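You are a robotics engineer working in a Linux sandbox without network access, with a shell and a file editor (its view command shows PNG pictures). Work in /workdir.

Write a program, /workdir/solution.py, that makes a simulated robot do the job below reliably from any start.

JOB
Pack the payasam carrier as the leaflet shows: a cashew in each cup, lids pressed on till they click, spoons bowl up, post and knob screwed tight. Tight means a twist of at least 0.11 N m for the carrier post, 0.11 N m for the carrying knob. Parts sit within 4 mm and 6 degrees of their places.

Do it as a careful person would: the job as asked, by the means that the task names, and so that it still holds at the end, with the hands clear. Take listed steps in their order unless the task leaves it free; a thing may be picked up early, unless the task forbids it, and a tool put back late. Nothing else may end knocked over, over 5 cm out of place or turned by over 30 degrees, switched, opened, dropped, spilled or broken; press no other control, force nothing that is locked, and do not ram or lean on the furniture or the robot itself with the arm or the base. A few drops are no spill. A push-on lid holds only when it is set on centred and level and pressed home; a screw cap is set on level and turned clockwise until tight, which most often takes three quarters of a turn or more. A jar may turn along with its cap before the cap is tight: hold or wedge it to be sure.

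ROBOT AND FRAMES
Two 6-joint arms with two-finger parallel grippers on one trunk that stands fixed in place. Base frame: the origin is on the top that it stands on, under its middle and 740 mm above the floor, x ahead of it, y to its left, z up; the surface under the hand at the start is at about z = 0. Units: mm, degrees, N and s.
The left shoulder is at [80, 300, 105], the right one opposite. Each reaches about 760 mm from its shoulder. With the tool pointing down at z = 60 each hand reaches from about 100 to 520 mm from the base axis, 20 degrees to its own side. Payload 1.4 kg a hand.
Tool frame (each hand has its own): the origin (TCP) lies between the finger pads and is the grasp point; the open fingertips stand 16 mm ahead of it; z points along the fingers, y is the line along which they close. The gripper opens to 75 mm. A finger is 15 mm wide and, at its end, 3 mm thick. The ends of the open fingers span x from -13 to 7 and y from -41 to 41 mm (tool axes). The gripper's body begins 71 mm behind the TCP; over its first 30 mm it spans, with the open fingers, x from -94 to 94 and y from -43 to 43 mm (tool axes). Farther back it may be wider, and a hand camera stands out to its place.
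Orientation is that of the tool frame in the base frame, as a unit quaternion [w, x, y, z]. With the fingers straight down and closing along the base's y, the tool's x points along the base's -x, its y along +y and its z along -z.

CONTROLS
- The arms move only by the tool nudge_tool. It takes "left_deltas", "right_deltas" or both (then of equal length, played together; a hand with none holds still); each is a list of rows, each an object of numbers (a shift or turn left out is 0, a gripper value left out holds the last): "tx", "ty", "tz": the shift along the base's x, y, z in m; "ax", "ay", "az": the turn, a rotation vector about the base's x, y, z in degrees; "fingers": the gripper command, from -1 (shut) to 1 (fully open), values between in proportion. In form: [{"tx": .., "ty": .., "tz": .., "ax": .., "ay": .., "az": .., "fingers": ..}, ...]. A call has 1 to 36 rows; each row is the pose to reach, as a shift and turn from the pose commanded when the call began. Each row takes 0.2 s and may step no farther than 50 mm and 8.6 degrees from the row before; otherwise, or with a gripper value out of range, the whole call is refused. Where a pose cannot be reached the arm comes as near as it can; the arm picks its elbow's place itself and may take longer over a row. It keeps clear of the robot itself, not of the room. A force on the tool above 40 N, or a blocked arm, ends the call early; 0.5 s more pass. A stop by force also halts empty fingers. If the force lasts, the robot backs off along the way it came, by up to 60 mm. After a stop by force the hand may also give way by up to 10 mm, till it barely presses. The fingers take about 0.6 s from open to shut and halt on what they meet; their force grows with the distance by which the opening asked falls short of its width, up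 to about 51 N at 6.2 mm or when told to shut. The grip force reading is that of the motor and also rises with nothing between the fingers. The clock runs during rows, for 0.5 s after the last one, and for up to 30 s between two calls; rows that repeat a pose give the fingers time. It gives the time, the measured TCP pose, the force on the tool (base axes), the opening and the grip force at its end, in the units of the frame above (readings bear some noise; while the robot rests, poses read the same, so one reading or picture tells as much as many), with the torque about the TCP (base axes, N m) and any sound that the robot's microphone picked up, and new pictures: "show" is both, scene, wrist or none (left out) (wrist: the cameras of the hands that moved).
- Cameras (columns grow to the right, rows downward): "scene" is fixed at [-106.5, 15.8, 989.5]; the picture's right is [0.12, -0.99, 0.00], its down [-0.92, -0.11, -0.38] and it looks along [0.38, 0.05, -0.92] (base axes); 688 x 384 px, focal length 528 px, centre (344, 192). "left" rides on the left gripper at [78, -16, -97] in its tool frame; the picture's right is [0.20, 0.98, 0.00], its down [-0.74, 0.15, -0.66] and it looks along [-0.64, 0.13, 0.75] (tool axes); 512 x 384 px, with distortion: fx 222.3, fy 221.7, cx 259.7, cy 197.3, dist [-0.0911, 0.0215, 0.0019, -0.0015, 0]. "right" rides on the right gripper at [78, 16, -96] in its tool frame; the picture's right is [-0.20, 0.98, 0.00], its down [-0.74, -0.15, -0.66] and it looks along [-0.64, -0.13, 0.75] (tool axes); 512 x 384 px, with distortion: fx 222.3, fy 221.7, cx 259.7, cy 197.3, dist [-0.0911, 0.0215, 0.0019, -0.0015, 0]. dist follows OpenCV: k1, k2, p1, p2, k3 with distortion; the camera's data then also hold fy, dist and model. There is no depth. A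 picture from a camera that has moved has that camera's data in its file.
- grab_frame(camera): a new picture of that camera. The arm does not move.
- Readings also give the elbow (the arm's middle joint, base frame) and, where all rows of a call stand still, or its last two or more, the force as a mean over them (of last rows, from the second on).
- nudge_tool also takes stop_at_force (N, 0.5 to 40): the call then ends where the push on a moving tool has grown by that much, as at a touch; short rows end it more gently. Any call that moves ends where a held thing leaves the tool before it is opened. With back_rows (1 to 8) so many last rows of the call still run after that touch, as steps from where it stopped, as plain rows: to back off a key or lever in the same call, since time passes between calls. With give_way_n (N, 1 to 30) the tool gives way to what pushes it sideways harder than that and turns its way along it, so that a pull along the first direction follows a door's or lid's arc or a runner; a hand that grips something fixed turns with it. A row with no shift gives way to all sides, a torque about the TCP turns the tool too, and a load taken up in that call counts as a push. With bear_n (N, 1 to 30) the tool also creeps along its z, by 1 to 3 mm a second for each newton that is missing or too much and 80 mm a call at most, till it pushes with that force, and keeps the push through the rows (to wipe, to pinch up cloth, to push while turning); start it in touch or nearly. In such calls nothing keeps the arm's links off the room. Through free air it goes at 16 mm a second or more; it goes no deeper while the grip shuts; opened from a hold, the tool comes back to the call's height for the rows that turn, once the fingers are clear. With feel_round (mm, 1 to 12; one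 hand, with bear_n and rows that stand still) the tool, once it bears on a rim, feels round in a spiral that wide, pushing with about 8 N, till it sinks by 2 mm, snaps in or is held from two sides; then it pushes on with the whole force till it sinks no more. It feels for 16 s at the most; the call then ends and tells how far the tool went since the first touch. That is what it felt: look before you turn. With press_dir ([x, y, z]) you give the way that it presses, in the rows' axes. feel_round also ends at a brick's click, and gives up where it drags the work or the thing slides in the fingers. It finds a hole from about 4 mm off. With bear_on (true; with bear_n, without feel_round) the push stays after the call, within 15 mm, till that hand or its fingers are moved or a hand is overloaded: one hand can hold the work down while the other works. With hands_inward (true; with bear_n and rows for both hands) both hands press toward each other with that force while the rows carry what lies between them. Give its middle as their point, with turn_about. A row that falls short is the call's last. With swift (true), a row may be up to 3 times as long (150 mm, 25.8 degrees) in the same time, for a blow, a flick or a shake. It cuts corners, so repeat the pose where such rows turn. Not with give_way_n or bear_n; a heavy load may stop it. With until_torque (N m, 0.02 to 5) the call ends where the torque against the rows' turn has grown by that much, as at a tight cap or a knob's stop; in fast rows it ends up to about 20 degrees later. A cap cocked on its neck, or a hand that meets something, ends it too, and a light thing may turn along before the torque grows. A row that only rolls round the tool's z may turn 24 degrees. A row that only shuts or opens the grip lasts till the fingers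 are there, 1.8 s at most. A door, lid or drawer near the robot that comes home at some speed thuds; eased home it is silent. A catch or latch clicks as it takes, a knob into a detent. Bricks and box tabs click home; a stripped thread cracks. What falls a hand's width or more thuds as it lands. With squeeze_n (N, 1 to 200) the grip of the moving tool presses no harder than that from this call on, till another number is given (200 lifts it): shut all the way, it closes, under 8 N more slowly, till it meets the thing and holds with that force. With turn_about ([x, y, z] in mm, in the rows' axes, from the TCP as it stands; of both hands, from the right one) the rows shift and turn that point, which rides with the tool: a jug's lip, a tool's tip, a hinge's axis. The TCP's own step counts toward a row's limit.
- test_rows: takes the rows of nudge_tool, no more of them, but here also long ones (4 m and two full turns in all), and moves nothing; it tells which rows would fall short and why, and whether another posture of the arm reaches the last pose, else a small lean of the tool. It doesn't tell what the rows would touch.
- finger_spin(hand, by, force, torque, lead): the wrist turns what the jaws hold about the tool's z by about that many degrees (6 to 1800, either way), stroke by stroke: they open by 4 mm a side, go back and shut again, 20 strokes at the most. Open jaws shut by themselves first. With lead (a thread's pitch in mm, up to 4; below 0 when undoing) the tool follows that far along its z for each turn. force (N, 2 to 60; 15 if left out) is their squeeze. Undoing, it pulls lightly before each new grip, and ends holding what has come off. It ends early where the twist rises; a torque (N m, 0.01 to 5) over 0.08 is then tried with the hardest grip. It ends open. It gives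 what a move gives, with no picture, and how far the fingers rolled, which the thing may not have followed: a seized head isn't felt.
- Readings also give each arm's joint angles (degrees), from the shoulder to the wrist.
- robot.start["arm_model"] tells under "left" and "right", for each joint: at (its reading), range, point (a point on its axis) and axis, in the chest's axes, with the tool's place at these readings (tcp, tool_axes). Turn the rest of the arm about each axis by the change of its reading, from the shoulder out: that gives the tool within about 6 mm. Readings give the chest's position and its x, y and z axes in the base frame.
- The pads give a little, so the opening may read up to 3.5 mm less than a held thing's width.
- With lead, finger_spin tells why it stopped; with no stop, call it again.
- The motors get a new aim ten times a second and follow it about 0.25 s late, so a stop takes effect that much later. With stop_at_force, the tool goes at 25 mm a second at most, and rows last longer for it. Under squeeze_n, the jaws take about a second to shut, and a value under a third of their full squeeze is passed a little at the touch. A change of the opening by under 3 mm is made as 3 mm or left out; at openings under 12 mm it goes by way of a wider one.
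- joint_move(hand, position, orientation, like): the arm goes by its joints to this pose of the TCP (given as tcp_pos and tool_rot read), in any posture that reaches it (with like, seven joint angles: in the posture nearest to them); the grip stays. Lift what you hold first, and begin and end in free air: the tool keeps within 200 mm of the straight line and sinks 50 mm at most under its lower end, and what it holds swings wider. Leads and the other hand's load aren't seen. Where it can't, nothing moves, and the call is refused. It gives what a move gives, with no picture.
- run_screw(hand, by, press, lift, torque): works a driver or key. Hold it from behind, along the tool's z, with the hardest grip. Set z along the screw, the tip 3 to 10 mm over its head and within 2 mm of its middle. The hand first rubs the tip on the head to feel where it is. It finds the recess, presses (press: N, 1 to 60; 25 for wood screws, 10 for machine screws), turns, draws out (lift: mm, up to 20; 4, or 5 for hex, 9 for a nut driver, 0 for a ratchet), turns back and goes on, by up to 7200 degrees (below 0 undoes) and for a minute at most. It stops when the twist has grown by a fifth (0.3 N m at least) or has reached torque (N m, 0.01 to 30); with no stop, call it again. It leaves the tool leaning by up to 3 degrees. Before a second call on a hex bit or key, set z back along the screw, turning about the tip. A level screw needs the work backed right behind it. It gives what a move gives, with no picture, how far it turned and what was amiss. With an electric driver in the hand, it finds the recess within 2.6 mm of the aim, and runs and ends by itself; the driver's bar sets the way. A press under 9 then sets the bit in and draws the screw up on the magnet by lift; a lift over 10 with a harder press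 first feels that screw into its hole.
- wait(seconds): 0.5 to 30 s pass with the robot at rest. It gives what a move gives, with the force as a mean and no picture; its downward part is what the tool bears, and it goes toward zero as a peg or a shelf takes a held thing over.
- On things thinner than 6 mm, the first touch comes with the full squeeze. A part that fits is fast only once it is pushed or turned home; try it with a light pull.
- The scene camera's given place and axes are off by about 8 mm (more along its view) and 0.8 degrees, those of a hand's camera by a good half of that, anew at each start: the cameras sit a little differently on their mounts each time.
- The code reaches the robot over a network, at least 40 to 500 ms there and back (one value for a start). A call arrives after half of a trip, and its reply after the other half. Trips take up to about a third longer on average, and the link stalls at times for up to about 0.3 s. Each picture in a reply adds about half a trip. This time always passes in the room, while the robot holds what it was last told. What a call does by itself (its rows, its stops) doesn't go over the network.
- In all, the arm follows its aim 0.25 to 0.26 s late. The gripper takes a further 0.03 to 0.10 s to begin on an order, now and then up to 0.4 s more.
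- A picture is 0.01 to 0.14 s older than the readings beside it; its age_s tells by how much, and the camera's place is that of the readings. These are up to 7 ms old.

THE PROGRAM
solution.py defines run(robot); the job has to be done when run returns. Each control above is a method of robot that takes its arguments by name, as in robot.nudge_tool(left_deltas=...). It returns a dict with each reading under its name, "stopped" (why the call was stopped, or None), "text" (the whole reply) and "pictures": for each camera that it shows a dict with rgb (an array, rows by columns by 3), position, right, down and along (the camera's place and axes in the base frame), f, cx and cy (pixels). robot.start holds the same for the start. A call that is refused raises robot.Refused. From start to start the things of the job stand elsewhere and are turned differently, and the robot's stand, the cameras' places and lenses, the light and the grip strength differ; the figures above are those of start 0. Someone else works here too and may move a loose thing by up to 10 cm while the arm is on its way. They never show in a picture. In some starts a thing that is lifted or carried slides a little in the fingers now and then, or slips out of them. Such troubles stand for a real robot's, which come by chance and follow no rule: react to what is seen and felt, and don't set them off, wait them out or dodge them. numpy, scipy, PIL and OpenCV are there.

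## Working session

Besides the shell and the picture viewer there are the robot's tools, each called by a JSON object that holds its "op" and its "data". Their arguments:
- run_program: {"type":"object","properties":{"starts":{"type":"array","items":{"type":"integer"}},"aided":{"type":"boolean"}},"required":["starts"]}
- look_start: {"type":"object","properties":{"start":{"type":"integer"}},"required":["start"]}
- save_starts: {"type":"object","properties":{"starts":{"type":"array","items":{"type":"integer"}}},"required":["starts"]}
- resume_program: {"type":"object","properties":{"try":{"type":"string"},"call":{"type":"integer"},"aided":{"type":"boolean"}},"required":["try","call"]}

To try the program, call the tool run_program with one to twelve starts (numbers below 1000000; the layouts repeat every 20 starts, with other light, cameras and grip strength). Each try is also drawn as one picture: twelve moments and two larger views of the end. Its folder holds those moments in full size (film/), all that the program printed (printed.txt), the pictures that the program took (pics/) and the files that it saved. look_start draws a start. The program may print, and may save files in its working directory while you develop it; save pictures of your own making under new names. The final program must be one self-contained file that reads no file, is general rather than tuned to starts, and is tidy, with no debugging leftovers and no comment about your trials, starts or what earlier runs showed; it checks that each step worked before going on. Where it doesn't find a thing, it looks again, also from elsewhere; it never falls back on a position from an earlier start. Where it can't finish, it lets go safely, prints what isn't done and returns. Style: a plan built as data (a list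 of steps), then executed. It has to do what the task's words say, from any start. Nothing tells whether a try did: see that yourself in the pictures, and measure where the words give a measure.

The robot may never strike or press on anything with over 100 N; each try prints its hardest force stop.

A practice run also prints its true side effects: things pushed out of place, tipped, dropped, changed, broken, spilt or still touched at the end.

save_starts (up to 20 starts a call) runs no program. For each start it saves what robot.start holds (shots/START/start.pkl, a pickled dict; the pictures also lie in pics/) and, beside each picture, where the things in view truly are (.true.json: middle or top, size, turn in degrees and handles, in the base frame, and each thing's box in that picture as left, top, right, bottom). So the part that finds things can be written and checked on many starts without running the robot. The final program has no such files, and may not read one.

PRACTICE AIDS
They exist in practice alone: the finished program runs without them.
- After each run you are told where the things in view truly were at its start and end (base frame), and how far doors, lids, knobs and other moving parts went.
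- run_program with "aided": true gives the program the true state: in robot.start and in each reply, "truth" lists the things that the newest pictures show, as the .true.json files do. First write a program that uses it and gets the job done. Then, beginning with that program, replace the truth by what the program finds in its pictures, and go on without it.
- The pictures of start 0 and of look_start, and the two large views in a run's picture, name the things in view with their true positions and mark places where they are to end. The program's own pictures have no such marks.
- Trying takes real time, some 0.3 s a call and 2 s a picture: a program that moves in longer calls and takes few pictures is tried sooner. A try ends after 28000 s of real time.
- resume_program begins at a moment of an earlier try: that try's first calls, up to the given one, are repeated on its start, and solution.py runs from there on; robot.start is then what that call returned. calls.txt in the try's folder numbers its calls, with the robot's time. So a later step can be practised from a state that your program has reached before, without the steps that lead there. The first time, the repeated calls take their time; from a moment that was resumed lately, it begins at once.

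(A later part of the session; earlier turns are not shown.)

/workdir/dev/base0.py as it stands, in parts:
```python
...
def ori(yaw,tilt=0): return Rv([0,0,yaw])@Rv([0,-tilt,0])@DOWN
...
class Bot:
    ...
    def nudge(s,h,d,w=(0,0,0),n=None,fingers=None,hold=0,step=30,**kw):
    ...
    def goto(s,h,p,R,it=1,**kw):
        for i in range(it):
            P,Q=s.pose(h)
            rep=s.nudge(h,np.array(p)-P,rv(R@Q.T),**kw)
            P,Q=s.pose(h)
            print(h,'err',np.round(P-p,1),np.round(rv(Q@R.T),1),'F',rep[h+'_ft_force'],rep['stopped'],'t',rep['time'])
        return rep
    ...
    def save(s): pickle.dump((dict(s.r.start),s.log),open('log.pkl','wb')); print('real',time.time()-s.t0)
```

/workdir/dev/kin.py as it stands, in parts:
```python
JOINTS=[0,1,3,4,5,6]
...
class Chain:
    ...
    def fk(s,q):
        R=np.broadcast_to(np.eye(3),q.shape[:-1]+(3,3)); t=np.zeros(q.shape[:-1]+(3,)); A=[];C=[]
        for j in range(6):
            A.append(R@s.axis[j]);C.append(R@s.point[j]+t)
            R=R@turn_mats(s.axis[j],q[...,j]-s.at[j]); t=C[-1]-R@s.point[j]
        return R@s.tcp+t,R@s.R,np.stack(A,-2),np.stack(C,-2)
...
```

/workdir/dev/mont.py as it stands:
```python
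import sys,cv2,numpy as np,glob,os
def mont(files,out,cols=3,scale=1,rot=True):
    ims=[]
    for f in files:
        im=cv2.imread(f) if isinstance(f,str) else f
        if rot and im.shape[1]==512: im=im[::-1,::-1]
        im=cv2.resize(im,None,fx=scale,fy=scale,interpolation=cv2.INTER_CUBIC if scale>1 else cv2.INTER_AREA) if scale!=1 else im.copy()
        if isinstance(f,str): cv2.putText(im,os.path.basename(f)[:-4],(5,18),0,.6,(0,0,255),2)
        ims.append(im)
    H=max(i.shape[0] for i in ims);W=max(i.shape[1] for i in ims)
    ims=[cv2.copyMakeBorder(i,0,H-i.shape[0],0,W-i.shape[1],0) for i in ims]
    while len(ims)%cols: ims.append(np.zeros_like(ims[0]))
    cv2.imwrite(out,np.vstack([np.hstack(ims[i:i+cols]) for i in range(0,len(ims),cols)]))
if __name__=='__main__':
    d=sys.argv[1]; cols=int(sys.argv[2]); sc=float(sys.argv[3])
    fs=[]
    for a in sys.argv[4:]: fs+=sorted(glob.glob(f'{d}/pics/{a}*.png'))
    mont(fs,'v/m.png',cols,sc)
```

```bash
cd /workdir; cat dev/vis0.py; cat dev/ba2.py
```

```text
import numpy as np, cv2, pickle
from scipy.spatial.transform import Rotation as Rot
def Rv(v): return Rot.from_rotvec(np.asarray(v,float),degrees=True).as_matrix()
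def rv(R): return Rot.from_matrix(R).as_rotvec(degrees=True)
def T(R=np.eye(3),p=(0,0,0)):
    M=np.eye(4);M[:3,:3]=R;M[:3,3]=p;return M
def inv(M): return T(M[:3,:3].T,-M[:3,:3].T@M[:3,3])
def ap(M,P): return np.asarray(P,float)@M[:3,:3].T+M[:3,3]
def ortho(R):
    u,_,v=np.linalg.svd(R);return u@v
def campose(p): return T(ortho(np.c_[p['right'],p['down'],p['along']]),p['position'])
def proj(p,C):
    z=np.maximum(C[...,2],1e-3);x=C[...,0]/z;y=C[...,1]/z
    k1,k2,p1,p2,k3=p.get('dist',[0]*5)
    r2=np.minimum(x*x+y*y,4);d=1+k1*r2+k2*r2*r2
    xd=x*d+2*p1*x*y+p2*(r2+2*x*x);yd=y*d+p1*(r2+2*y*y)+2*p2*x*y
    return np.stack([p['f']*xd+p['cx'],p.get('fy',p['f'])*yd+p['cy']],-1)
def circ(c,r,n=72):
    a=np.linspace(0,2*np.pi,n,endpoint=False)
    return np.c_[c[0]+r*np.cos(a),c[1]+r*np.sin(a),np.full(n,c[2])]
def load(run):
    st,log=pickle.load(open(f'/workdir/runs/{run}/log.pkl','rb'))
    return st,[(kw,rep['pictures'][kw['c']],rep.get('truth')) for n,kw,rep in log if n=='pic'],log
def show(p,uvs,s=3,cols=None,box=None):
    im=cv2.resize(p['rgb'][:,:,::-1],None,fx=s,fy=s,interpolation=cv2.INTER_CUBIC)
    for k,uv in enumerate(uvs):
        for u,v in uv:
            if abs(u)<2000 and abs(v)<2000: cv2.circle(im,(int((u+.5)*s*16-8),int((v+.5)*s*16-8)),12,(cols or [(0,0,255),(0,255,0),(255,0,0),(255,0,255)])[k%4],-1,cv2.LINE_AA,4)
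    im=im[::-1,::-1] if p['rgb'].shape[1]==512 else im
    if box: im=im[box[1]*s:box[3]*s,box[0]*s:box[2]*s]
    return im.copy()

class Lathe:
    """profile runs bottom->outside->top; skip: indices of vertices giving no edge"""
    def __init__(s,prof,at=(0,0),skip=(),nosil=()):
        s.p=np.array(prof,float);s.at=np.array([at[0],at[1],0.]);s.skip=skip;s.nosil=nosil
    def samples(s,eye,step=3,counts=None):
        p=s.p;d=np.diff(p,axis=0);L=np.hypot(*d.T);n=np.c_[d[:,1],-d[:,0]]/L[:,None]
        e=eye-s.at;P=[];Tn=[];N=[];ids=[];cn=[]
        it=iter(counts) if counts is not None else None
        for i,(r,z) in enumerate(p):
            if r<=0 or i in s.skip: continue
            k=next(it) if it else max(12,int(2*np.pi*r/step));cn.append(k)
            a=np.arange(k)*2*np.pi/k;c,sn=np.cos(a),np.sin(a)
            m=n[max(i-1,0)]+n[min(i,len(n)-1)];m/=np.hypot(*m)
            P.append(np.c_[r*c,r*sn,np.full(k,z)]);Tn.append(np.c_[-sn,c,0*c]);N.append(np.c_[m[0]*c,m[0]*sn,np.full(k,m[1])]);ids+=[i]*k
        for i in range(len(d)):
            if n[i,0]<0.3 or i in s.nosil: continue
            k=next(it) if it else max(1,int(L[i]/step));cn.append(k)
            q=(n[i]@p[i]-n[i,1]*e[2])/n[i,0]/np.hypot(e[0],e[1])
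            f=(np.arange(k)+.5)/k;rz=p[i]+f[:,None]*d[i]
            for sg in(-1,1):
                a=np.arctan2(e[1],e[0])+sg*np.arccos(np.clip(q,-1,1));c,sn=np.cos(a),np.sin(a)
                P.append(np.c_[rz[:,0]*c,rz[:,0]*sn,rz[:,1]]);Tn.append(np.tile([d[i,0]*c,d[i,0]*sn,d[i,1]],(k,1))/L[i])
                N.append(np.tile([n[i,0]*c,n[i,0]*sn,n[i,1]] if abs(q)<1 else [0,0,np.nan],(k,1)));ids+=[100+i]*k
        return np.vstack(P)+s.at,np.vstack(Tn),np.vstack(N),np.array(ids),cn
    def hides(s,P,eye):
        o=P-s.at;d=eye-P;hit=np.zeros(len(P),bool)
        for (r0,z0),(r1,z1) in zip(s.p[:-1],s.p[1:]):
            with np.errstate(all='ignore'):
                if abs(z1-z0)<1e-6:
                    t=(z0-o[:,2])/d[:,2];r=np.hypot(o[:,0]+t*d[:,0],o[:,1]+t*d[:,1])
                    hit|=(t>0)&(t<1)&(r>=min(r0,r1))&(r<=max(r0,r1))
                else:
                    k=(r1-r0)/(z1-z0);ro=r0+k*(o[:,2]-z0);rd=k*d[:,2]
                    A=d[:,0]**2+d[:,1]**2-rd**2;B=o[:,0]*d[:,0]+o[:,1]*d[:,1]-ro*rd;C=o[:,0]**2+o[:,1]**2-ro**2
                    D=np.sqrt(B*B-A*C)
                    for t in((-B-D)/A,(-B+D)/A):
                        z=o[:,2]+t*d[:,2];hit|=(t>0)&(t<1)&(z>=min(z0,z1))&(z<=max(z0,z1))
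        return hit
def prep(p):
    if 'f32' not in p: p['f32']=cv2.GaussianBlur(np.sqrt(p['rgb'].astype(np.float32)+8)*20,(0,0),0.6)
    return p['f32']
def profiles(p,uv,nr,L,step=.5):
    s=np.arange(-L-1,L+1+step/2,step);tn=np.c_[-nr[:,1],nr[:,0]]
    acc=0
    for o in(-1,0,1):
        X=(uv+o*tn)[:,None,:]+s[None,:,None]*nr[:,None,:]
        acc=acc+cv2.remap(prep(p),X[...,0].astype(np.float32),X[...,1].astype(np.float32),cv2.INTER_CUBIC,borderMode=cv2.BORDER_REPLICATE)/3
    g=np.linalg.norm(acc[:,2:]-acc[:,:-2],axis=2)/(2*step)
    return s[1:-1],g
def edges(p,uv,nr,L,sig):
    s,g=profiles(p,uv,nr,L)
    pk=(g[:,1:-1]>g[:,:-2])&(g[:,1:-1]>=g[:,2:])&(g[:,1:-1]>4)
    sc=np.where(pk,np.sqrt(g[:,1:-1])*np.exp(-.5*(s[1:-1]/sig)**2),0)
    j=sc.argmax(1)+1;i=np.arange(len(uv));a,b,c=g[i,j-1],g[i,j],g[i,j+1]
    off=s[j]+.5*np.clip(.5*(a-c)/np.minimum(a-2*b+c,-1e-6),-1,1)
    return off,np.where(sc.max(1)>0,b,0)
def fingermask(pics):
    m=np.max([p['rgb'].max(2) for p in pics],0)
    return m
import sys; sys.path.insert(0,'/workdir/dev')
from vis0 import *
from mont import mont
import json
np.set_printoptions(suppress=True,linewidth=200)
G={'carrier':dict(Rb=96,zb=5,rr=40,rf=22.5,ro=25,rt=25.2,zr=19,tr=78,ti=6.3,to=7.2,zt=43,sr=3.6,zs=17),
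 'lid':dict(r0=29.3,z0=0.5,r1=28.8,z1=11.2,rg=24,zg=12),
 'cup':dict(r0=21.5,r1=25,z1=53,r2=26,z2=54.2,r3=24.6,z3=54.8,rl=24,zl=42),
 'plate':dict(r0=47,z0=2,rh=9,zh=12,ri=5.3,zp=2),
 'washer':dict(r=11,z=7.7,ri=4.5),
 'post':dict(r=8.5,z=62,rs=3.8,zs=90.5,rt=3,zt=92),
 'knob':dict(r0=13,r1=10,z1=20,r2=17.5,z2=28,z3=39),
 'stand':dict(r=7.5,ri=6,z=33)}
def model(k,g):
    if k=='carrier':
        S=[Lathe([(g['Rb'],0),(g['Rb'],g['zb']),(0,g['zb'])],skip=(0,),nosil=(0,))]
        for sx in(-1,1):
            for sy in(-1,1): S.append(Lathe([(g['ro'],g['zb']),(g['rt'],g['zr']),(g['rf'],g['zb'])],(sx*g['rr'],sy*g['rr'])))
        for a in range(4): S.append(Lathe([(g['to'],g['zb']),(g['to'],g['zt']),(g['ti'],g['zt']),(g['ti'],g['zb'])],(g['tr']*np.cos(a*np.pi/2),g['tr']*np.sin(a*np.pi/2)),skip=(3,)))
        return S+[Lathe([(g['sr'],g['zb']),(g['sr'],g['zs']),(0,g['zs'])])]
    if k=='lid': return [Lathe([(g['r0'],g['z0']),(g['r1'],g['z1']),(0,g['z1'])])]
    if k=='cup': return [Lathe([(g['r0'],0),(g['r1'],g['z1']),(g['r2'],g['z2']),(g['r3'],g['z3']),(g['rl'],g['zl']),(0,g['zl'])],skip=(1,),nosil=(1,))]
    if k=='plate': return [Lathe([(g['r0'],0),(g['r0'],g['z0']),(g['rh'],g['zp']),(g['rh'],g['zh']),(g['ri'],g['zh']),(g['ri'],0)],skip=(0,5),nosil=(0,))]
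    if k=='washer': return [Lathe([(g['r'],0),(g['r'],g['z']),(g['ri'],g['z']),(g['ri'],0)],skip=(3,))]
    if k=='post': return [Lathe([(g['r'],0),(g['r'],g['z']),(g['rs'],g['z']),(g['rs'],g['zs']),(g['rt'],g['zt']),(0,g['zt'])],skip=(3,),nosil=(3,))]
    if k=='knob': return [Lathe([(g['r0'],0),(g['r1'],g['z1']),(g['r2'],g['z2']),(g['r2'],g['z3']),(0,g['z3'])],skip=(1,))]
    if k=='stand': return [Lathe([(g['r'],0),(g['r'],g['z']),(g['ri'],g['z']),(g['ri'],0)],skip=(2,3))]
def samp(S,eye,cn=None):
    o=[s.samples(eye,3,None if cn is None else cn[i]) for i,s in enumerate(S)]
    return [np.concatenate([x[k] for x in o]) for k in range(3)]+[np.concatenate([x[3]+1000*i for i,x in enumerate(o)]),[x[4] for x in o]]
def pert(M,x): return M@T(Rv(x[3:6]),x[:3])
VF,XF,M0=pickle.load(open('/workdir/dev/fing3.pkl','rb'))
def fmask(p,c,w,Mc):
    m=np.zeros((384,512),np.uint8);sy=-1 if c=='left' else 1
    for sg,V in((1,VF[:7]),(-1,VF[7:])):
        uv=proj(p,ap(inv(Mc),(V+[0,sg*w/2,0])*[1,sy,1]));cv2.fillPoly(m,[cv2.convexHull(uv.astype(np.int32))],1)
    m[290:]=1
    return cv2.dilate(m,np.ones((7,7)))
def mount(k,c): x=XF[(k,c)];return T(Rv(x[3:])@M0[c][:3,:3],M0[c][:3,3]+x[:3])
def observe(bodies,Ms,v,M):
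    p=v['p'];out=[];eye=M[:3,3];I=inv(M)
    for bi in v['bodies']:
        k,pos=bodies[bi][:2]
        if np.linalg.norm(pos-eye)>380: continue
        P,Tn,N,ids,cn=samp(Ms[k],eye-pos);P=P+pos
        C=ap(I,P);uv=proj(p,C);t=proj(p,ap(I,P+.1*Tn))-uv;t/=np.linalg.norm(t,axis=1)[:,None]+1e-9;nr=np.c_[-t[:,1],t[:,0]]
        ok=(C[:,2]>20)&(uv>4).all(1)&(uv[:,0]<507)&(uv[:,1]<379)&np.isfinite(N[:,2])
        ui=np.clip(uv.round().astype(int),0,[511,383]);ok&=v['mask'][ui[:,1],ui[:,0]]==0
        for bj in v['bodies']:
            k2,pos2=bodies[bj][:2]
            if ok.any() and np.linalg.norm((pos2-pos)[:2])<(170 if 'carrier' in(k,k2) else 110):
                for s in Ms[k2]: ok[ok]=~s.hides(P[ok]+.3*N[ok]-pos2,eye-pos2)
        if ok.sum()>5: out.append((bi,ok,P[ok],uv[ok],nr[ok],cn,ids[ok]))
    return out
def coarse(bodies,Ms,v,M,sc0=1):
    p=v['p'];im=prep(p);gx=cv2.Sobel(im,-1,1,0)/8;gy=cv2.Sobel(im,-1,0,1)/8
    o=observe(bodies,Ms,v,M)
    if not o: return None
    P=np.vstack([x[2] for x in o]);nr=np.vstack([x[4] for x in o])
    if len(P)<150: return None
    st=max(1,len(P)//400);P=P[::st];nr=nr[::st]
    maps=np.array([cv2.GaussianBlur(np.minimum(np.linalg.norm(gx*np.cos(a)+gy*np.sin(a),axis=2),20)-np.minimum(np.linalg.norm(-gx*np.sin(a)+gy*np.cos(a),axis=2),20),(0,0),1.5) for a in np.arange(8)*np.pi/8])
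    b=np.round(np.arctan2(nr[:,1],nr[:,0])/np.pi*8).astype(int)%8;C=ap(inv(M),P)
    def sc(X):
        u=np.clip(proj(p,(C[None]-X[:,None,:3])@Rv(X[:,3:])).round().astype(int),0,[511,383]);return maps[b,u[...,1],u[...,0]].mean(1)
    rng=np.random.default_rng(0);X=rng.normal(size=(3000,6))*[4,4,4,2.5,2.5,2.5]*sc0
    for k in range(8):
        E=X[np.argsort(-sc(X))[:25]]
        X=np.vstack([E,rng.multivariate_normal(E.mean(0),np.cov(E.T)*1.3,500)])
    return pert(M,E[0])
def build():
    bodies=[];views=[]
    nm={'carrier base':'carrier','payasam cup':'cup','keeper plate':'plate','thick washer':'washer'}
    for run,k in(('003_start0',0),('004_start12',12),('004_start3',3)):
        st,pics,log=load(run);b0=len(bodies)
        for t in st['truth']:
            if t['name'] in nm: bodies.append([nm[t['name']],np.r_[t['centre'][:2],t['foot_top_z'][0]],.3])
            if t['name']=='payasam spoon': bodies.append(['stand',np.r_[t['centre'][:2],4],2])
        kp=[b[1] for b in bodies[b0:] if b[0]=='plate'][0]
        for dx in(-12,72):
            for dy in(103,188): bodies.append(['lid',kp+[dx,dy,0],.3])
        bodies+=[['post',kp+[148,-17,0],.3],['knob',kp+[93,-24,0],.3]]
        ids=list(range(b0,len(bodies)));ids2=None
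        for i,(kw,p,tr) in enumerate(pics):
            if k==3 and ids2 is None and [t for t in tr if t['name']=='carrier base'][0]['centre'][0]<250:
                bodies.append(['carrier',np.array([211,35,0.]),.3]);ids2=ids[1:]+[len(bodies)-1]
            if p['along'][2]>-.3: continue
            c=kw['c'];Mt=T(kw['pose'][c][1],kw['pose'][c][0])
            views.append(dict(run=k,i=i,c=c,p=p,kw=kw,bodies=ids2 or ids,mask=fmask(p,c,kw['w'][c],mount(k,c)),tool=Mt,M=Mt@mount(k,c)))
    for b in bodies: b.append(b[1].copy())
    return bodies,views
if __name__=='__main__':
    bodies,views=build();Ms={k:model(k,g) for k,g in G.items()}
    for v in views: v['M']=coarse(bodies,Ms,v,v['M'])
    views=[v for v in views if v['M'] is not None];print(len(views))
    gi={};
    for k in G:
        for n in G[k]: gi[k,n]=len(gi)
    ng=len(gi);nb=2*len(bodies);n=ng+nb+6*len(views)
    for it in range(14):
        H=np.zeros((n,n));bb=np.zeros(n);Ms={k:model(k,g) for k,g in G.items()};Mp={(k,m):model(k,{**G[k],m:G[k][m]+.01}) for k,m in gi};sig=max(1.0,2.5*.85**it)
        for vi,v in enumerate(views):
            p=v['p'];M=v['M'];I=inv(M);rs=[];v['H']=np.zeros((6,6))
            for bi,ok,P,uv,nr,cn,ids in observe(bodies,Ms,v,M):
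                k,pos=bodies[bi][:2];off,g=edges(p,uv,nr,np.ceil(2.5*sig),sig);w=np.minimum(g/15,1)/(1+(off/(.5*sig))**2)
                d=lambda Q,II=I:((proj(p,ap(II,Q))-uv)*nr).sum(1)/.01
                cols=[d(samp(Mp[k,m],M[:3,3]-pos,cn)[0][ok]+pos) if it>2 else 0*off for m in G[k]]+[d(P+[.01,0,0]),d(P+[0,.01,0])]+[d(P,inv(pert(M,np.eye(6)[j]*.01))) for j in range(6)]
                ix=np.array([gi[k,m] for m in G[k]]+[ng+2*bi,ng+2*bi+1]+list(range(ng+nb+6*vi,ng+nb+6*vi+6)));J=np.array(cols).T
                H[np.ix_(ix,ix)]+=J.T@(J*w[:,None]);bb[ix]+=J.T@(w*off);rs+=list(abs(off[g>0]));v['H']+=J[:,-6:].T@(J[:,-6:]*w[:,None])
            v['res']=np.median(rs) if rs else 9;v['n']=len(rs)
        H+=np.eye(n)*.05;H[range(ng),range(ng)]+=2
        for bi,b in enumerate(bodies):
            for j in range(2): o=ng+2*bi+j;H[o,o]+=50/b[2]**2;bb[o]+=(b[3]-b[1])[j]*50/b[2]**2
        x=np.linalg.solve(H,bb)
        for (k,m),j in gi.items(): G[k][m]+=x[j]
        for bi,b in enumerate(bodies): b[1][:2]+=x[ng+2*bi:][:2]
        for vi,v in enumerate(views): v['M']=pert(v['M'],x[ng+nb+6*vi:][:6])
    for k,g in G.items(): print(k,{m:round(float(x),2) for m,x in g.items()})
    print([(b[0],(b[1]-b[3])[:2].round(1).tolist()) for b in bodies[:36]])
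    print(np.round([v['res'] for v in views],2))
    for v in views: v['p'].pop('f32',0)
    pickle.dump((G,bodies,views),open('/workdir/dev/ba2.pkl','wb'))
```

```bash
cd /workdir; cat dev/fing3.py; cat dev/kfit.py; cat dev/fric.py; cat dev/mont.py; cat solution.py | tail -50; ls start0/pics runs/004_start3 runs/004_start3/pics | head -40
```

```text
import sys; sys.path.insert(0,'/workdir/dev')
from vis0 import *
from mont import mont
np.set_printoptions(suppress=True,linewidth=200)
MN=pickle.load(open('/workdir/dev/MN.pkl','rb'))
MR=T(MN['right'][:3,:3],(78.2,16.1,-97.2)); F=np.diag([1.,-1,1,1]); ML=F@MR@np.diag([-1.,1,1,1]); M0={'right':MR,'left':ML}
print(ML)
V=np.array([[-30,0,-55],[0,0,16],[7,0,16],[7,2,16],[7,6.5,-11],[7,24,-53],[7,24,-60],
            [-25,0,-45],[0,0,16],[7,0,16],[7,-2,16],[7,-6,-8],[7,-24,-48],[7,-24,-66]],float)
SEG=[(0,1),(1,2),(2,3),(3,4),(4,5),(5,6),(7,8),(8,9),(9,10),(10,11),(11,12),(12,13)]
NS=[20,2,1,10,16,3,20,3,1,10,16,6]
data=[]
for run,k in(('003_start0',0),('004_start12',12),('004_start3',3)):
    st,pics,log=load(run)
    for c in('left','right'):
        L=[(kw['w'][c],p) for kw,p,_ in pics if kw['c']==c]
        L=[x for x in L if 10<x[0]<70]+[x for x in L if x[0]>70][:4]
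        data+=[((k,c),w,p) for w,p in L]
for i in range(20):
    s=pickle.load(open(f'/workdir/shots/{i}/start.pkl','rb'))
    for c in('left','right'): data.append(((i,c),s[c+'_grip_width'],s['pictures'][c]))
keys=sorted(set(d[0] for d in data));X={k:np.zeros(6) for k in keys}
def pts(V,w,c):
    W=V+np.where(np.arange(len(V))<7,1,-1)[:,None]*[0,w/2,0]
    P=np.vstack([W[a]+((np.arange(n)+1)/(n+1))[:,None]*(W[b]-W[a]) for (a,b),n in zip(SEG,NS)]);D=np.vstack([np.tile(W[b]-W[a],(n,1)) for (a,b),n in zip(SEG,NS)])
    m=[1,-1 if c=='left' else 1,1];return P*m,D*m
sid=np.repeat(np.arange(len(SEG)),NS)
def cam(c,x): return T(Rv(x[3:])@M0[c][:3,:3],M0[c][:3,3]+x[:3])
def geo(V,w,c,x,p):
    P,D=pts(V,w,c);I=inv(cam(c,x));uv=proj(p,ap(I,P));t=proj(p,ap(I,P+D*.01))-uv;t/=np.linalg.norm(t,axis=1)[:,None]
    ok=np.ones(len(P),bool)
    if w<20: ok=~np.isin(sid,(0,1,6,7,2,8))
    elif w<45: ok=~np.isin(sid,(0,1))
    if w<60: ok&=~((sid==6)&(P[:,2]<-30))
    return uv,np.c_[-t[:,1],t[:,0]],ok
# coarse start per camera from the tips
for k in keys:
    c=k[1];w,p=[(w,p) for kk,w,p in data if kk==k and w>70][-1]
    im=prep(p);gx=cv2.Sobel(im,-1,1,0).mean(2)/8;gy=cv2.Sobel(im,-1,0,1).mean(2)/8;gx=cv2.GaussianBlur(gx,(0,0),1);gy=cv2.GaussianBlur(gy,(0,0),1)
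    def sc(x):
        uv,nr,ok=geo(V,w,c,np.r_[x,0,0,0],p);u=uv.round().astype(int);return np.minimum(abs(gx[u[:,1],u[:,0]]*nr[:,0]+gy[u[:,1],u[:,0]]*nr[:,1]),12).mean()
    rng=np.random.default_rng(0);Y=rng.normal(size=(500,3))*3
    for _ in range(4):
        v=np.array([sc(x) for x in Y]);E=Y[np.argsort(-v)[:12]];Y=np.vstack([E,E.mean(0)+E.std(0)*rng.normal(size=(100,3))])
    X[k][:3]=E[0]
nv=V.size
for it in range(40):
    n=nv+6*len(keys);H=np.zeros((n,n));b=np.zeros(n);sig=max(1.2,5*.95**it);rs=[]
    for k,w,p in data:
        c=k[1];uv,nr,ok=geo(V,w,c,X[k],p);off,g=edges(p,uv,nr,np.ceil(2.5*sig),sig);wt=ok*np.minimum(g/15,1)/(1+(off/(.5*sig))**2)*(1 if w<70 else .3)
        J=np.zeros((len(uv),n));o=nv+6*keys.index(k)
        for j in range(nv): J[:,j]=((geo(V+.01*np.eye(nv)[j].reshape(-1,3),w,c,X[k],p)[0]-uv)*nr).sum(1)/.01
        for j in range(6): J[:,o+j]=((geo(V,w,c,X[k]+.01*np.eye(6)[j],p)[0]-uv)*nr).sum(1)/.01
        H+=J.T@(J*wt[:,None])*4;b+=J.T@(wt*off)*4;rs.append(np.median(abs(off[ok])))
    for i,k in enumerate(keys):
        pr=1/np.array([2.5,2.5,2.5,.3,.3,.3])**2;o=nv+6*i;H[o:o+6,o:o+6]+=np.diag(pr);b[o:o+6]-=pr*X[k]
    H[:nv,:nv]+=np.eye(nv)*.15
    for j in(0,7,6,13): H[3*j+2,3*j+2]+=1e5
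    def tie(a,bb,sg=1):
        r=np.zeros(n);r[a]=1;r[bb]=-sg;H[:]+=1e3*np.outer(r,r);b[:]-=1e3*r*(V.ravel()[a]-sg*V.ravel()[bb])
    for j in(1,2,3): tie(3*j,3*(j+7));tie(3*j+2,3*(j+7)+2)
    tie(3*3+1,3*10+1,-1);tie(6,9);tie(8,11);tie(4,25,-1);tie(7,28,-1)
    x=np.linalg.solve(H,b);V+=x[:nv].reshape(-1,3)
    for i,k in enumerate(keys): X[k]+=x[nv+6*i:][:6]
print(V.round(2),np.round(rs,2));A=np.array([X[k] for k in keys]);print(A[::2].mean(0),A[1::2].mean(0),A.std(0))
print({k:X[k].round(2) for k in keys if k[0] in(0,3,12)})
pickle.dump((V,X,M0),open('/workdir/dev/fing3.pkl','wb'))
for k,w,p in data[10:23]:
    uv,nr,ok=geo(V,w,k[1],X[k],p);off,g=edges(p,uv,nr,3,1.5);print(k,w,np.array([np.median(off[ok&(sid==j)]) if (ok&(sid==j)).any() else 0 for j in range(12)]).round(1))
ims=[]
for j in(9,10,15,16):
    k,w,p=data[j];uv,nr,ok=geo(V,w,k[1],X[k],p);ims.append(show(p,[uv[ok]],4,box=(150,130,360,240)))
mont(ims,'/workdir/v/a.png',2,rot=False)
import sys; sys.path.insert(0,'/workdir/dev')
from ba2 import *
exec(open('/workdir/dev/kin.py').read())
G,bodies,views=pickle.load(open('/workdir/dev/ba2.pkl','rb'))
runs={0:'003_start0',12:'004_start12',3:'004_start3'}
for k,run in runs.items():
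    st,pics,log=load(run)
    # previous nudge replies
    prev={};seq=[];lastq={h:np.array(st[h+'_joint angles'])[JOINTS] for h in('left','right')};dq={h:np.zeros(6) for h in lastq}
    for n,kw,rep in log:
        if n=='nudge':
            for h in lastq:
                q=np.array(rep[h+'_joint angles'])[JOINTS];dq[h]=np.clip(dq[h]+(q-lastq[h]),-.5,.5);lastq[h]=q
            prev=rep
        else: seq.append((prev,dq[kw['c']].copy()))
    for c in('left','right'):
        ch=Chain(st['arm_model'][c],np.array([0,0,105.]));vs=[v for v in views if v['run']==k and v['c']==c and v['n']>300]
        Mm=mount(k,c);A=[];Y=[];W=[];B=[];Cg=[];Fr=[]
        for v in vs:
            q=np.array(v['kw']['q'][c])[JOINTS];P,R,ax,pt=ch.fk(q);Mp=v['tool']@Mm
            o=v['tool'][:3,3]+[0,0,-40]
            D=v['M']@inv(Mp);y=np.r_[ap(D,o)-o,rv(D[:3,:3])]
            Jq=np.vstack([np.radians(np.cross(ax,o-pt)).T,ax.T])
            Rt=v['tool'][:3,:3];Jm=np.block([[Rt,np.radians(np.cross(Rt.T,o-Mp[:3,3])).T],[np.zeros((3,3)),Rt]])
            A.append(np.c_[Jq,np.eye(6)[:,:3],Jm]);Y.append(y)
            Rc=Mp[:3,:3];K=np.block([[Rc,np.radians(np.cross(Rc.T,o-Mp[:3,3])).T],[np.zeros((3,3)),Rc]])
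            Cv=K@np.linalg.inv(v['H']/1.0)@K.T+np.diag([.3,.3,.3,.1,.1,.1])**2;W.append(np.linalg.cholesky(np.linalg.inv(Cv)).T)
            B.append(Jq*seq[v['i']][1]*2)
            g=np.einsum('ij,ij->i',ax,np.cross(P-R[:,2]*120-pt,[0,0,-1.]))/300;Cg.append(Jq*g)
        print('run',k,c,len(vs),'raw rms',np.sqrt((np.array(Y)**2).mean(0)).round(2))
        pri=np.r_[[3]*6,[2]*3,[.3]*3,[.25]*3]
        for name,E in(('offs',None),('back',B),('grav',Cg),('both',[np.c_[a,b] for a,b in zip(B,Cg)])):
            AA=A if E is None else [np.c_[a,e] for a,e in zip(A,E)];pr=np.r_[pri,[1]*(AA[0].shape[1]-15)]
            M=np.vstack([w@a for w,a in zip(W,AA)]+[np.diag(1/pr)]);y=np.r_[np.concatenate([w@y for w,y in zip(W,Y)]),np.zeros(len(pr))]
            x=np.linalg.lstsq(M,y,rcond=None)[0];res=np.array([y-a@x for y,a in zip(Y,AA)])
            print('  ',name,'res',np.sqrt((res**2).mean(0)).round(2),'dq',x[:6].round(2),'t',x[6:9].round(1),x[9:15].round(1) if E is None else x[15:].round(2))
import sys; sys.path.insert(0,'/workdir/dev')
from vis0 import *
np.set_printoptions(suppress=True,linewidth=200)
exec(open('/workdir/dev/kin.py').read())
def q2R(q): return Rot.from_quat([q[1],q[2],q[3],q[0]]).as_matrix()
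for run in('004_start12','004_start3','003_start0'):
  st,pics,log=load(run)
  for h in('right','left'):
    ch=Chain(st['arm_model'][h],np.array([0,0,105.]))
    p=np.array(st[h+'_tcp_pos']);R=q2R(st[h+'_tool_rot']);q0=np.array(st[h+'_joint angles'])[JOINTS];rows=[]
    for n,kw,rep in log:
        if n=='nudge' and kw['h']==h:
            p=p+kw['d'];R=Rv(kw['w'])@R;q=np.array(rep[h+'_joint angles'])[JOINTS]
            P,Q,A,C=ch.fk(q);J=np.vstack([np.radians(np.cross(A,P-C)).T,A.T]);Ji=np.linalg.inv(J)
            e=np.r_[p-rep[h+'_tcp_pos'],rv(R@q2R(rep[h+'_tool_rot']).T)]
            tau=np.cross(A,P-C)@np.array(rep[h+'_ft_force'])/1000+A@rep[h+'_ft_torque']
            g=np.einsum('ij,ij->i',A,np.cross(P-Q[:,2]*120-C,[0,0,-1.]))/300
            Ji[:,3:]=Ji[:,3:]@R@DOWN if False else Ji[:,3:]@R
            rows.append((Ji,e,q-q0,tau,g,q));q0=q
    Ji=np.array([r[0] for r in rows]);dq=np.array([r[2] for r in rows]);tau=np.array([r[3] for r in rows]);g=np.array([r[4] for r in rows])
    y=[]
    p=np.array(st[h+'_tcp_pos']);R=q2R(st[h+'_tool_rot']);k=0
    for n,kw,rep in log:
        if n=='nudge' and kw['h']==h:
            p=p+kw['d'];R=Rv(kw['w'])@R;e=rows[k][1].copy();e[3:]=R.T@e[3:];y.append(Ji[k]@e);k+=1
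    y=np.array(y);big=abs(dq)>1.5
    X=np.concatenate([-Ji]+[np.eye(6)[None]*r[:,:,None] for r in(np.sign(dq),g,np.ones_like(g))],2)
    x=np.linalg.lstsq(np.vstack([X[big],np.eye(24)*.02]),np.r_[y[big],np.zeros(24)],rcond=None)[0];res=y-X@x
    print(run,h,'c0',x[:6].round(1),'f',x[6:12].round(2),'g',x[12:18].round(2),'res',np.array([res[big[:,j],j].std() for j in range(6)]).round(2))
    print('    tau/sign',np.array([np.median((tau*np.sign(dq))[big[:,j],j]) for j in range(6)]).round(2),np.array([np.std((tau*np.sign(dq))[big[:,j],j]) for j in range(6)]).round(2))
    if run=='003_start0' and h=='right':
        lag=y+Ji@x[:6]
        for k in range(14): print(dq[k].round(1),lag[k].round(2),tau[k].round(2))
import sys,cv2,numpy as np,glob,os
def mont(files,out,cols=3,scale=1,rot=True):
    ims=[]
    for f in files:
        im=cv2.imread(f) if isinstance(f,str) else f
        if rot and im.shape[1]==512: im=im[::-1,::-1]
        im=cv2.resize(im,None,fx=scale,fy=scale,interpolation=cv2.INTER_CUBIC if scale>1 else cv2.INTER_AREA) if scale!=1 else im.copy()
        if isinstance(f,str): cv2.putText(im,os.path.basename(f)[:-4],(5,18),0,.6,(0,0,255),2)
        ims.append(im)
    H=max(i.shape[0] for i in ims);W=max(i.shape[1] for i in ims)
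    ims=[cv2.copyMakeBorder(i,0,H-i.shape[0],0,W-i.shape[1],0) for i in ims]
    while len(ims)%cols: ims.append(np.zeros_like(ims[0]))
    cv2.imwrite(out,np.vstack([np.hstack(ims[i:i+cols]) for i in range(0,len(ims),cols)]))
if __name__=='__main__':
    d=sys.argv[1]; cols=int(sys.argv[2]); sc=float(sys.argv[3])
    fs=[]
    for a in sys.argv[4:]: fs+=sorted(glob.glob(f'{d}/pics/{a}*.png'))
    mont(fs,'v/m.png',cols,sc)
        s.at=np.array(m['at'])[JOINTS]; s.lo,s.hi=np.array(m['range'])[JOINTS].T
        s.axis=np.array(m['axis'])[JOINTS]; s.axis/=np.linalg.norm(s.axis,axis=1)[:,None]
        s.point=np.array(m['point'])[JOINTS]+chest; s.tcp=np.array(m['tcp'])+chest; s.R=np.array(m['tool_axes']).T
    def fk(s,q):
        R=np.broadcast_to(np.eye(3),q.shape[:-1]+(3,3)); t=np.zeros(q.shape[:-1]+(3,)); A=[];C=[]
        for j in range(6):
            A.append(R@s.axis[j]);C.append(R@s.point[j]+t)
            R=R@turn_mats(s.axis[j],q[...,j]-s.at[j]); t=C[-1]-R@s.point[j]
        return R@s.tcp+t,R@s.R,np.stack(A,-2),np.stack(C,-2)
    def ik(s,p,R):
        p=np.atleast_2d(p);R=R.reshape(-1,3,3)
        d=p-s.point[0]; q=np.tile([0,15,90,65,90,0.],(len(p),1)); h=np.degrees(np.arctan2(d[:,1],d[:,0]))
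        q[:,0]=h*s.axis[0,2]; q[:,5]=((np.degrees(np.arctan2(-R[:,0,1],R[:,1,1]))-h+180)%360-180)*s.axis[5,2]
        for _ in range(20):
            P,Q,A,C=s.fk(q); e=np.c_[p-P,200*Rot.from_matrix(R@Q.transpose(0,2,1)).as_rotvec()]
            J=np.concatenate([np.cross(A,P[:,None]-C),200*A],2)
            dq=np.degrees(np.linalg.solve(J@J.transpose(0,2,1)+30*np.eye(6),J@e[...,None]))[...,0]
            q=q+np.clip(dq,-15,15)
        m=np.minimum(q-s.lo,s.hi-q); m[:,2]-=20
        return q,np.where(np.linalg.norm(e,axis=1)<1,m.min(1),-99)
def run(robot):
    b=Bot(robot); tr=robot.start['truth']
    ch={h:Chain(robot.start['arm_model'][h],np.array([0,0,105.])) for h in BASE}
    def f(n): return [np.array(t['centre']) for t in tr if t['name']==n]
    car=f('carrier base')[0]; kp=f('keeper plate')[0]; rng=np.random.default_rng(int(car[1])+1000)
    def view(h,p,dyaw,t,safe=None):
        p=np.array(p,float); R=ori(head(h,p)+dyaw,t)
        if ch[h].ik(p,R)[1][0]<3: return False
        b.goto(h,p,R,hold=1); b.pic(h); return True
    for h,sg in (('right',-1),('left',1)):
        view(h,[300,300*sg,200],0,15); view(h,[300,300*sg,260],-25*sg*-1,55)
        for g in (0.33,-0.33,-1,1): b.nudge(h,[0,0,0],fingers=g,hold=3); b.pic(h)
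    # each hand sees the other
    b.goto('left',[300,120,230],ori(-80,55)); 
    for y in (0,45,90):
        b.goto('right',[290,-40,190],ori(y,15)); b.pic('left'); b.pic('right')
    b.goto('left',[300,330,200],ori(0,15))
    h='right'
    for dx,dy,z,dyaw,t in [(20,60,170,0,15),(90,0,140,0,10),(120,-17,135,0,15),(120,-17,135,50,20),(120,-17,135,-50,20),(95,-15,130,0,30),(70,50,130,0,10),(50,50,80,0,10),(50,0,75,0,35),(0,0,70,0,0),(0,0,50,0,10),(0,0,50,50,20),(0,0,50,-50,20),(-10,100,50,0,0),(-10,100,45,0,25),(30,140,60,0,10),(60,140,90,-20,30),(60,140,150,0,10)]:
        view(h,[kp[0]+dx,kp[1]+dy,z],dyaw,t)
    for h in('right','left'):
        n=0
        if h=='left':
            b.goto('right',[250,-330,190],ori(0,15))
            for c in f('payasam cup')[:3]:
                for dyaw,t,z in[(0,5,100),(45,25,100)]: view(h,[c[0]-10,c[1],z],dyaw,t)
        b.goto(h,[car[0]-30,car[1]+(-40 if h=='right' else 40),150],ori(head(h,car),20))
        while n<14:
            n+=view(h,np.r_[car[:2]+rng.uniform(-45,45,2),rng.uniform(85,150)],rng.uniform(-60,60),rng.uniform(0,28))
    b.save()
runs/004_start3:
calls.txt
film
film.png
log.pkl
pics
printed.txt
solution.py

runs/004_start3/pics:
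000_left.json
000_left.png
000_right.json
000_right.png
000_scene.json
000_scene.png
002_right.json
002_right.png
004_right.json
004_right.png
007_right.json
007_right.png
009_right.json
009_right.png
011_right.json
011_right.png
014_right.json
014_right.png
016_left.json
016_left.png
018_left.json
018_left.png
021_left.json
021_left.png
023_left.json
023_left.png
025_left.json
025_left.png
028_left.json
028_left.png
```

View /workdir/start0/pics/000_scene.png

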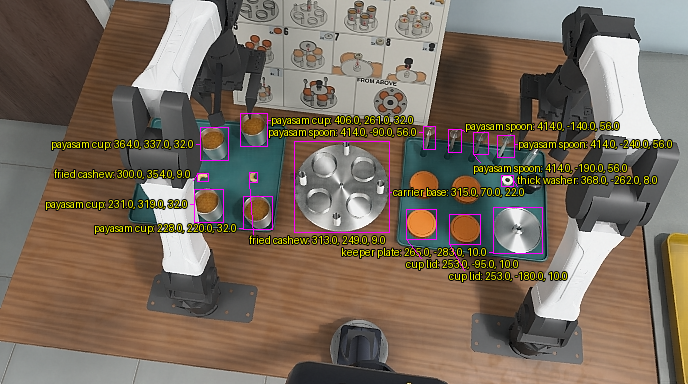

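```bash
cd /workdir; ls runs/004_start12/pics/*.png | xargs -n1 basename | tr '\n' ' '; python3 dev/mont.py runs/004_start12 3 1 002_ 035_ 037_ 041_ 043_ 045_ 051_ 053_ 059_ 06[5-9]_ 07[0-3]_; cat shots/0/pics/*scene*.true.json | head -c 1500
```

```text
000_left.png 000_right.png 000_scene.png 002_right.png 004_right.png 007_right.png 009_right.png 011_right.png 014_right.png 016_left.png 018_left.png 021_left.png 023_left.png 026_left.png 028_left.png 032_left.png 033_right.png 036_left.png 037_right.png 039_left.png 040_right.png 044_right.png 047_right.png 049_right.png 051_right.png 054_right.png 056_right.png 059_right.png 061_right.png 063_right.png 066_right.png 068_right.png 070_right.png 073_right.png 075_right.png 078_right.png 080_right.png 082_right.png 085_right.png 088_right.png 091_right.png 093_right.png 095_right.png 098_right.png 100_right.png 103_right.png 105_right.png 108_right.png 110_right.png 113_right.png 115_right.png 117_right.png 120_right.png 124_left.png 126_left.png 128_left.png 131_left.png 133_left.png 135_left.png 139_left.png 141_left.png 143_left.png 146_left.png 148_left.png 150_left.png 153_left.png 155_left.png 157_left.png 159_left.png 161_left.png 164_left.png 166_left.png 168_left.png {"time_s": 0.0, "things": [{"name": "carrier base", "centre": [315.0, 70.0, 22.0], "size": [192.0, 192.0, 43.0], "yaw": -90.0, "tilt": 0, "foot_top_z": [0.0, 43.0], "box": [294, 141, 389, 232]}, {"name": "payasam cup", "centre": [228.0, 220.0, 32.0], "size": [52.0, 52.0, 55.0], "yaw": -132.0, "tilt": 0, "foot_top_z": [4.0, 59.0], "box": [243, 196, 272, 229]}, {"name": "payasam spoon", "centre": [414.0, -90.0, 56.0], "size": [21.0, 4.0, 104.0], "yaw": -90.0, "tilt": 4, "foot_top_z": [4.0, 107.0], "box": [423, 126, 435, 149]}, {"name": "payasam cup",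 "centre": [231.0, 319.0, 32.0], "size": [52.0, 52.0, 55.0], "yaw": 126.0, "tilt": 0, "foot_top_z": [4.0, 59.0], "box": [194, 189, 223, 222]}, {"name": "fried cashew", "centre": [300.0, 354.0, 9.0], "size": [25.0, 17.0, 9.0], "yaw": -56.0, "tilt": 0, "foot_top_z": [4.0, 13.0], "box": [197, 173, 208, 181]}, {"name": "payasam spoon", "centre": [414.0, -140.0, 56.0], "size": [21.0, 4.0, 104.0], "yaw": -90.0, "tilt": 4, "foot_top_z": [4.0, 107.0], "box": [448, 129, 461, 152]}, {"name": "payasam cup", "centre": [406.0, 261.0, 32.0], "size": [52.0, 52.0, 55.0], "yaw": -168.0, "tilt": 0, "foot_top_z": [4.0, 59.0], "box": [240, 113, 267, 146]}, {"name": "fried cashew", "centre": [306.0, 434.0, 9.0], "size": [25.0, 17.0, 9.0], "yaw": 56.0, "tilt": 0, "foot_top_z": [4.0, 13.0]}, {"name": "payasam spoon", "centre": [414.0, -190.0, 56.0], "size": [21.0, 4.0, 104.0], "yaw": -90.0, "tilt": 4, "foot_top_z": [4.0, 107.0], "box": [473, 132, 488, 154
```

View /workdir/v/m.png

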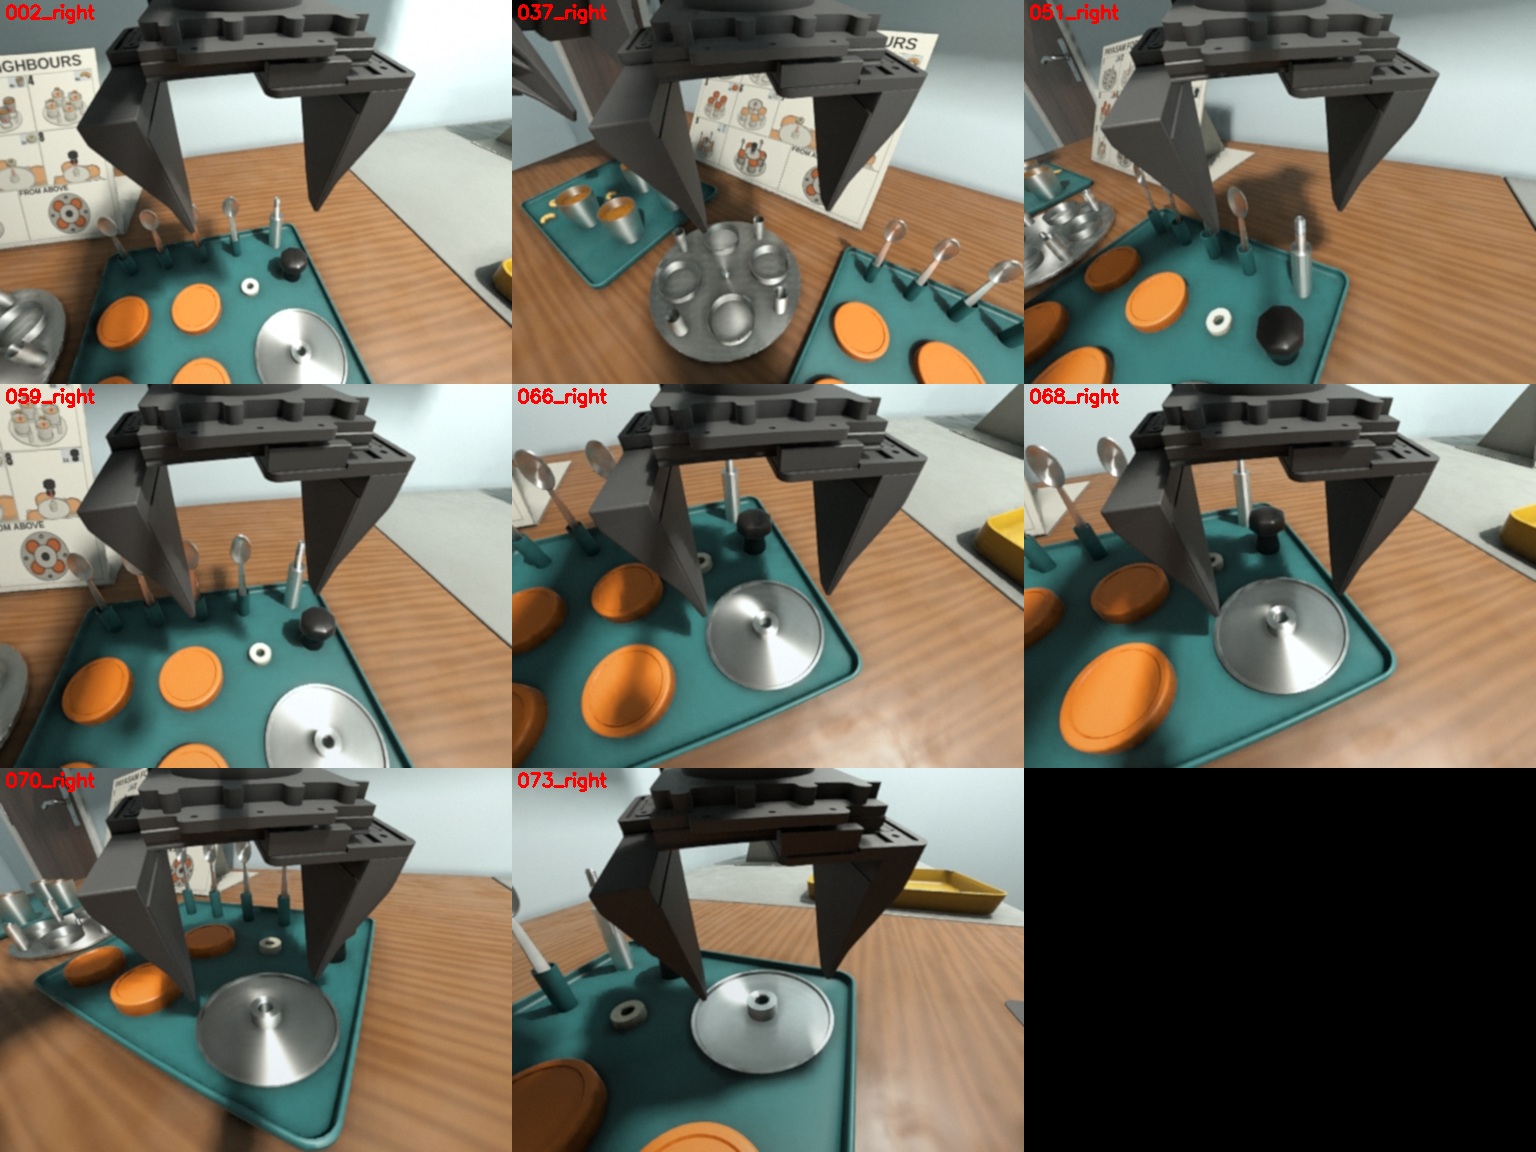

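```bash
cd /workdir; cat dev/base0.py dev/kin.py > solution.py; cat >> solution.py <<'EOF'
def run(robot):
    b=Bot(robot); h='right'
    ch=Chain(robot.start['arm_model'][h],np.array([0,0,105.]))
    b.goto(h,[330,-290,180],ori(0,20)); b.goto(h,[330,-100,150],ori(30,20))
    for k in range(3): b.nudge(h,[0,0,0])
    def J():
        P,Q,A,C=ch.fk(np.array(b.last[h+'_joint angles'])[JOINTS]); return np.vstack([np.radians(np.cross(A,P-C)).T,A.T])
    for j in range(6):
        for s in [.2]*8+[-.2]*10:
            x=J()[:,j]*s; b.nudge(h,x[:3],x[3:]); b.log[-1][1]['dq']=np.eye(6)[j]*s
    rng=np.random.default_rng(0)
    for k in range(40):
        dq=rng.normal(size=6)*(.5 if k<20 else 1.5); x=J()@dq; b.nudge(h,x[:3],x[3:],hold=k%2*2); b.log[-1][1]['dq']=dq
    b.save()
EOF
```

```text
(no output)
```

{"op": "run_program", "data": {"starts": [0], "aided": true}}

```text
start 0: the program ran to its end; ended at 142 s after 153 calls; force stops 0; side effects: none; picture: runs/005_start0/film.png
truly, at the start (base frame, mm): carrier base middle [315.0, 70.0, 22.0], turned -90.0 degrees; payasam cup middle [228.0, 220.0, 32.0], turned -132.0 degrees; payasam spoon middle [414.0, -90.0, 56.0], turned -90.0 degrees; payasam cup middle [231.0, 319.0, 32.0], turned 126.0 degrees; fried cashew middle [300.0, 354.0, 9.0], turned -56.0 degrees; payasam spoon middle [414.0, -140.0, 56.0], turned -90.0 degrees; payasam cup middle [406.0, 261.0, 32.0], turned -168.0 degrees; fried cashew middle [306.0, 434.0, 9.0], turned 56.0 degrees; payasam spoon middle [414.0, -190.0, 56.0], turned -90.0 degrees; payasam cup middle [364.0, 337.0, 32.0], turned 93.0 degrees; fried cashew middle [313.0, 249.0, 9.0], turned 26.0 degrees; payasam spoon middle [414.0, -240.0, 56.0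], turned -90.0 degrees; keeper plate middle [265.0, -283.0, 10.0], turned 90.0 degrees; thick washer middle [368.0, -262.0, 8.0], turned -164.0 degrees; cup lid middle [253.0, -95.0, 10.0], turned 90.0 degrees; cup lid middle [253.0, -180.0, 10.0], turned 90.0 degrees
truly, at the end (base frame, mm): carrier base middle [315.0, 70.0, 22.0], turned -90.0 degrees; payasam cup middle [228.0, 220.0, 32.0], turned -132.0 degrees; payasam spoon middle [414.0, -90.0, 56.0], turned -90.0 degrees; payasam cup middle [231.0, 319.0, 32.0], turned 126.0 degrees; fried cashew middle [300.0, 354.0, 9.0], turned -56.0 degrees; payasam spoon middle [414.0, -140.0, 56.0], turned -90.0 degrees; payasam cup middle [406.0, 261.0, 32.0], turned -168.0 degrees; fried cashew middle [306.0, 434.0, 9.0], turned 56.0 degrees; payasam spoon middle [414.0, -190.0, 56.0], turned -90.0 degrees; payasam cup middle [364.0, 337.0, 32.0], turned 93.0 degrees; fried cashew middle [313.0, 249.0, 9.0], turned 26.0 degrees; payasam spoon middle [414.0, -240.0, 56.0], turned -90.0 degrees; keeper plate middle [265.0, -283.0, 10.0], turned 90.0 degrees; thick washer middle [368.0, -262.0, 8.0], turned -164.0 degrees; cup lid middle [253.0, -95.0, 10.0], turned 90.0 degrees; cup lid middle [253.0, -180.0, 10.0], turned 90.0 degrees
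right err [ 1.8 -1.6  3. ] [0.3 0.7 0.1] F [4.4, -0.4, 3.4] None t 1.2
right err [-7.  -2.2 -3.5] [-0.2  0.  -0.2] F [-2.0, -3.1, -2.6] None t 3.3
real 102.95682072639465
```

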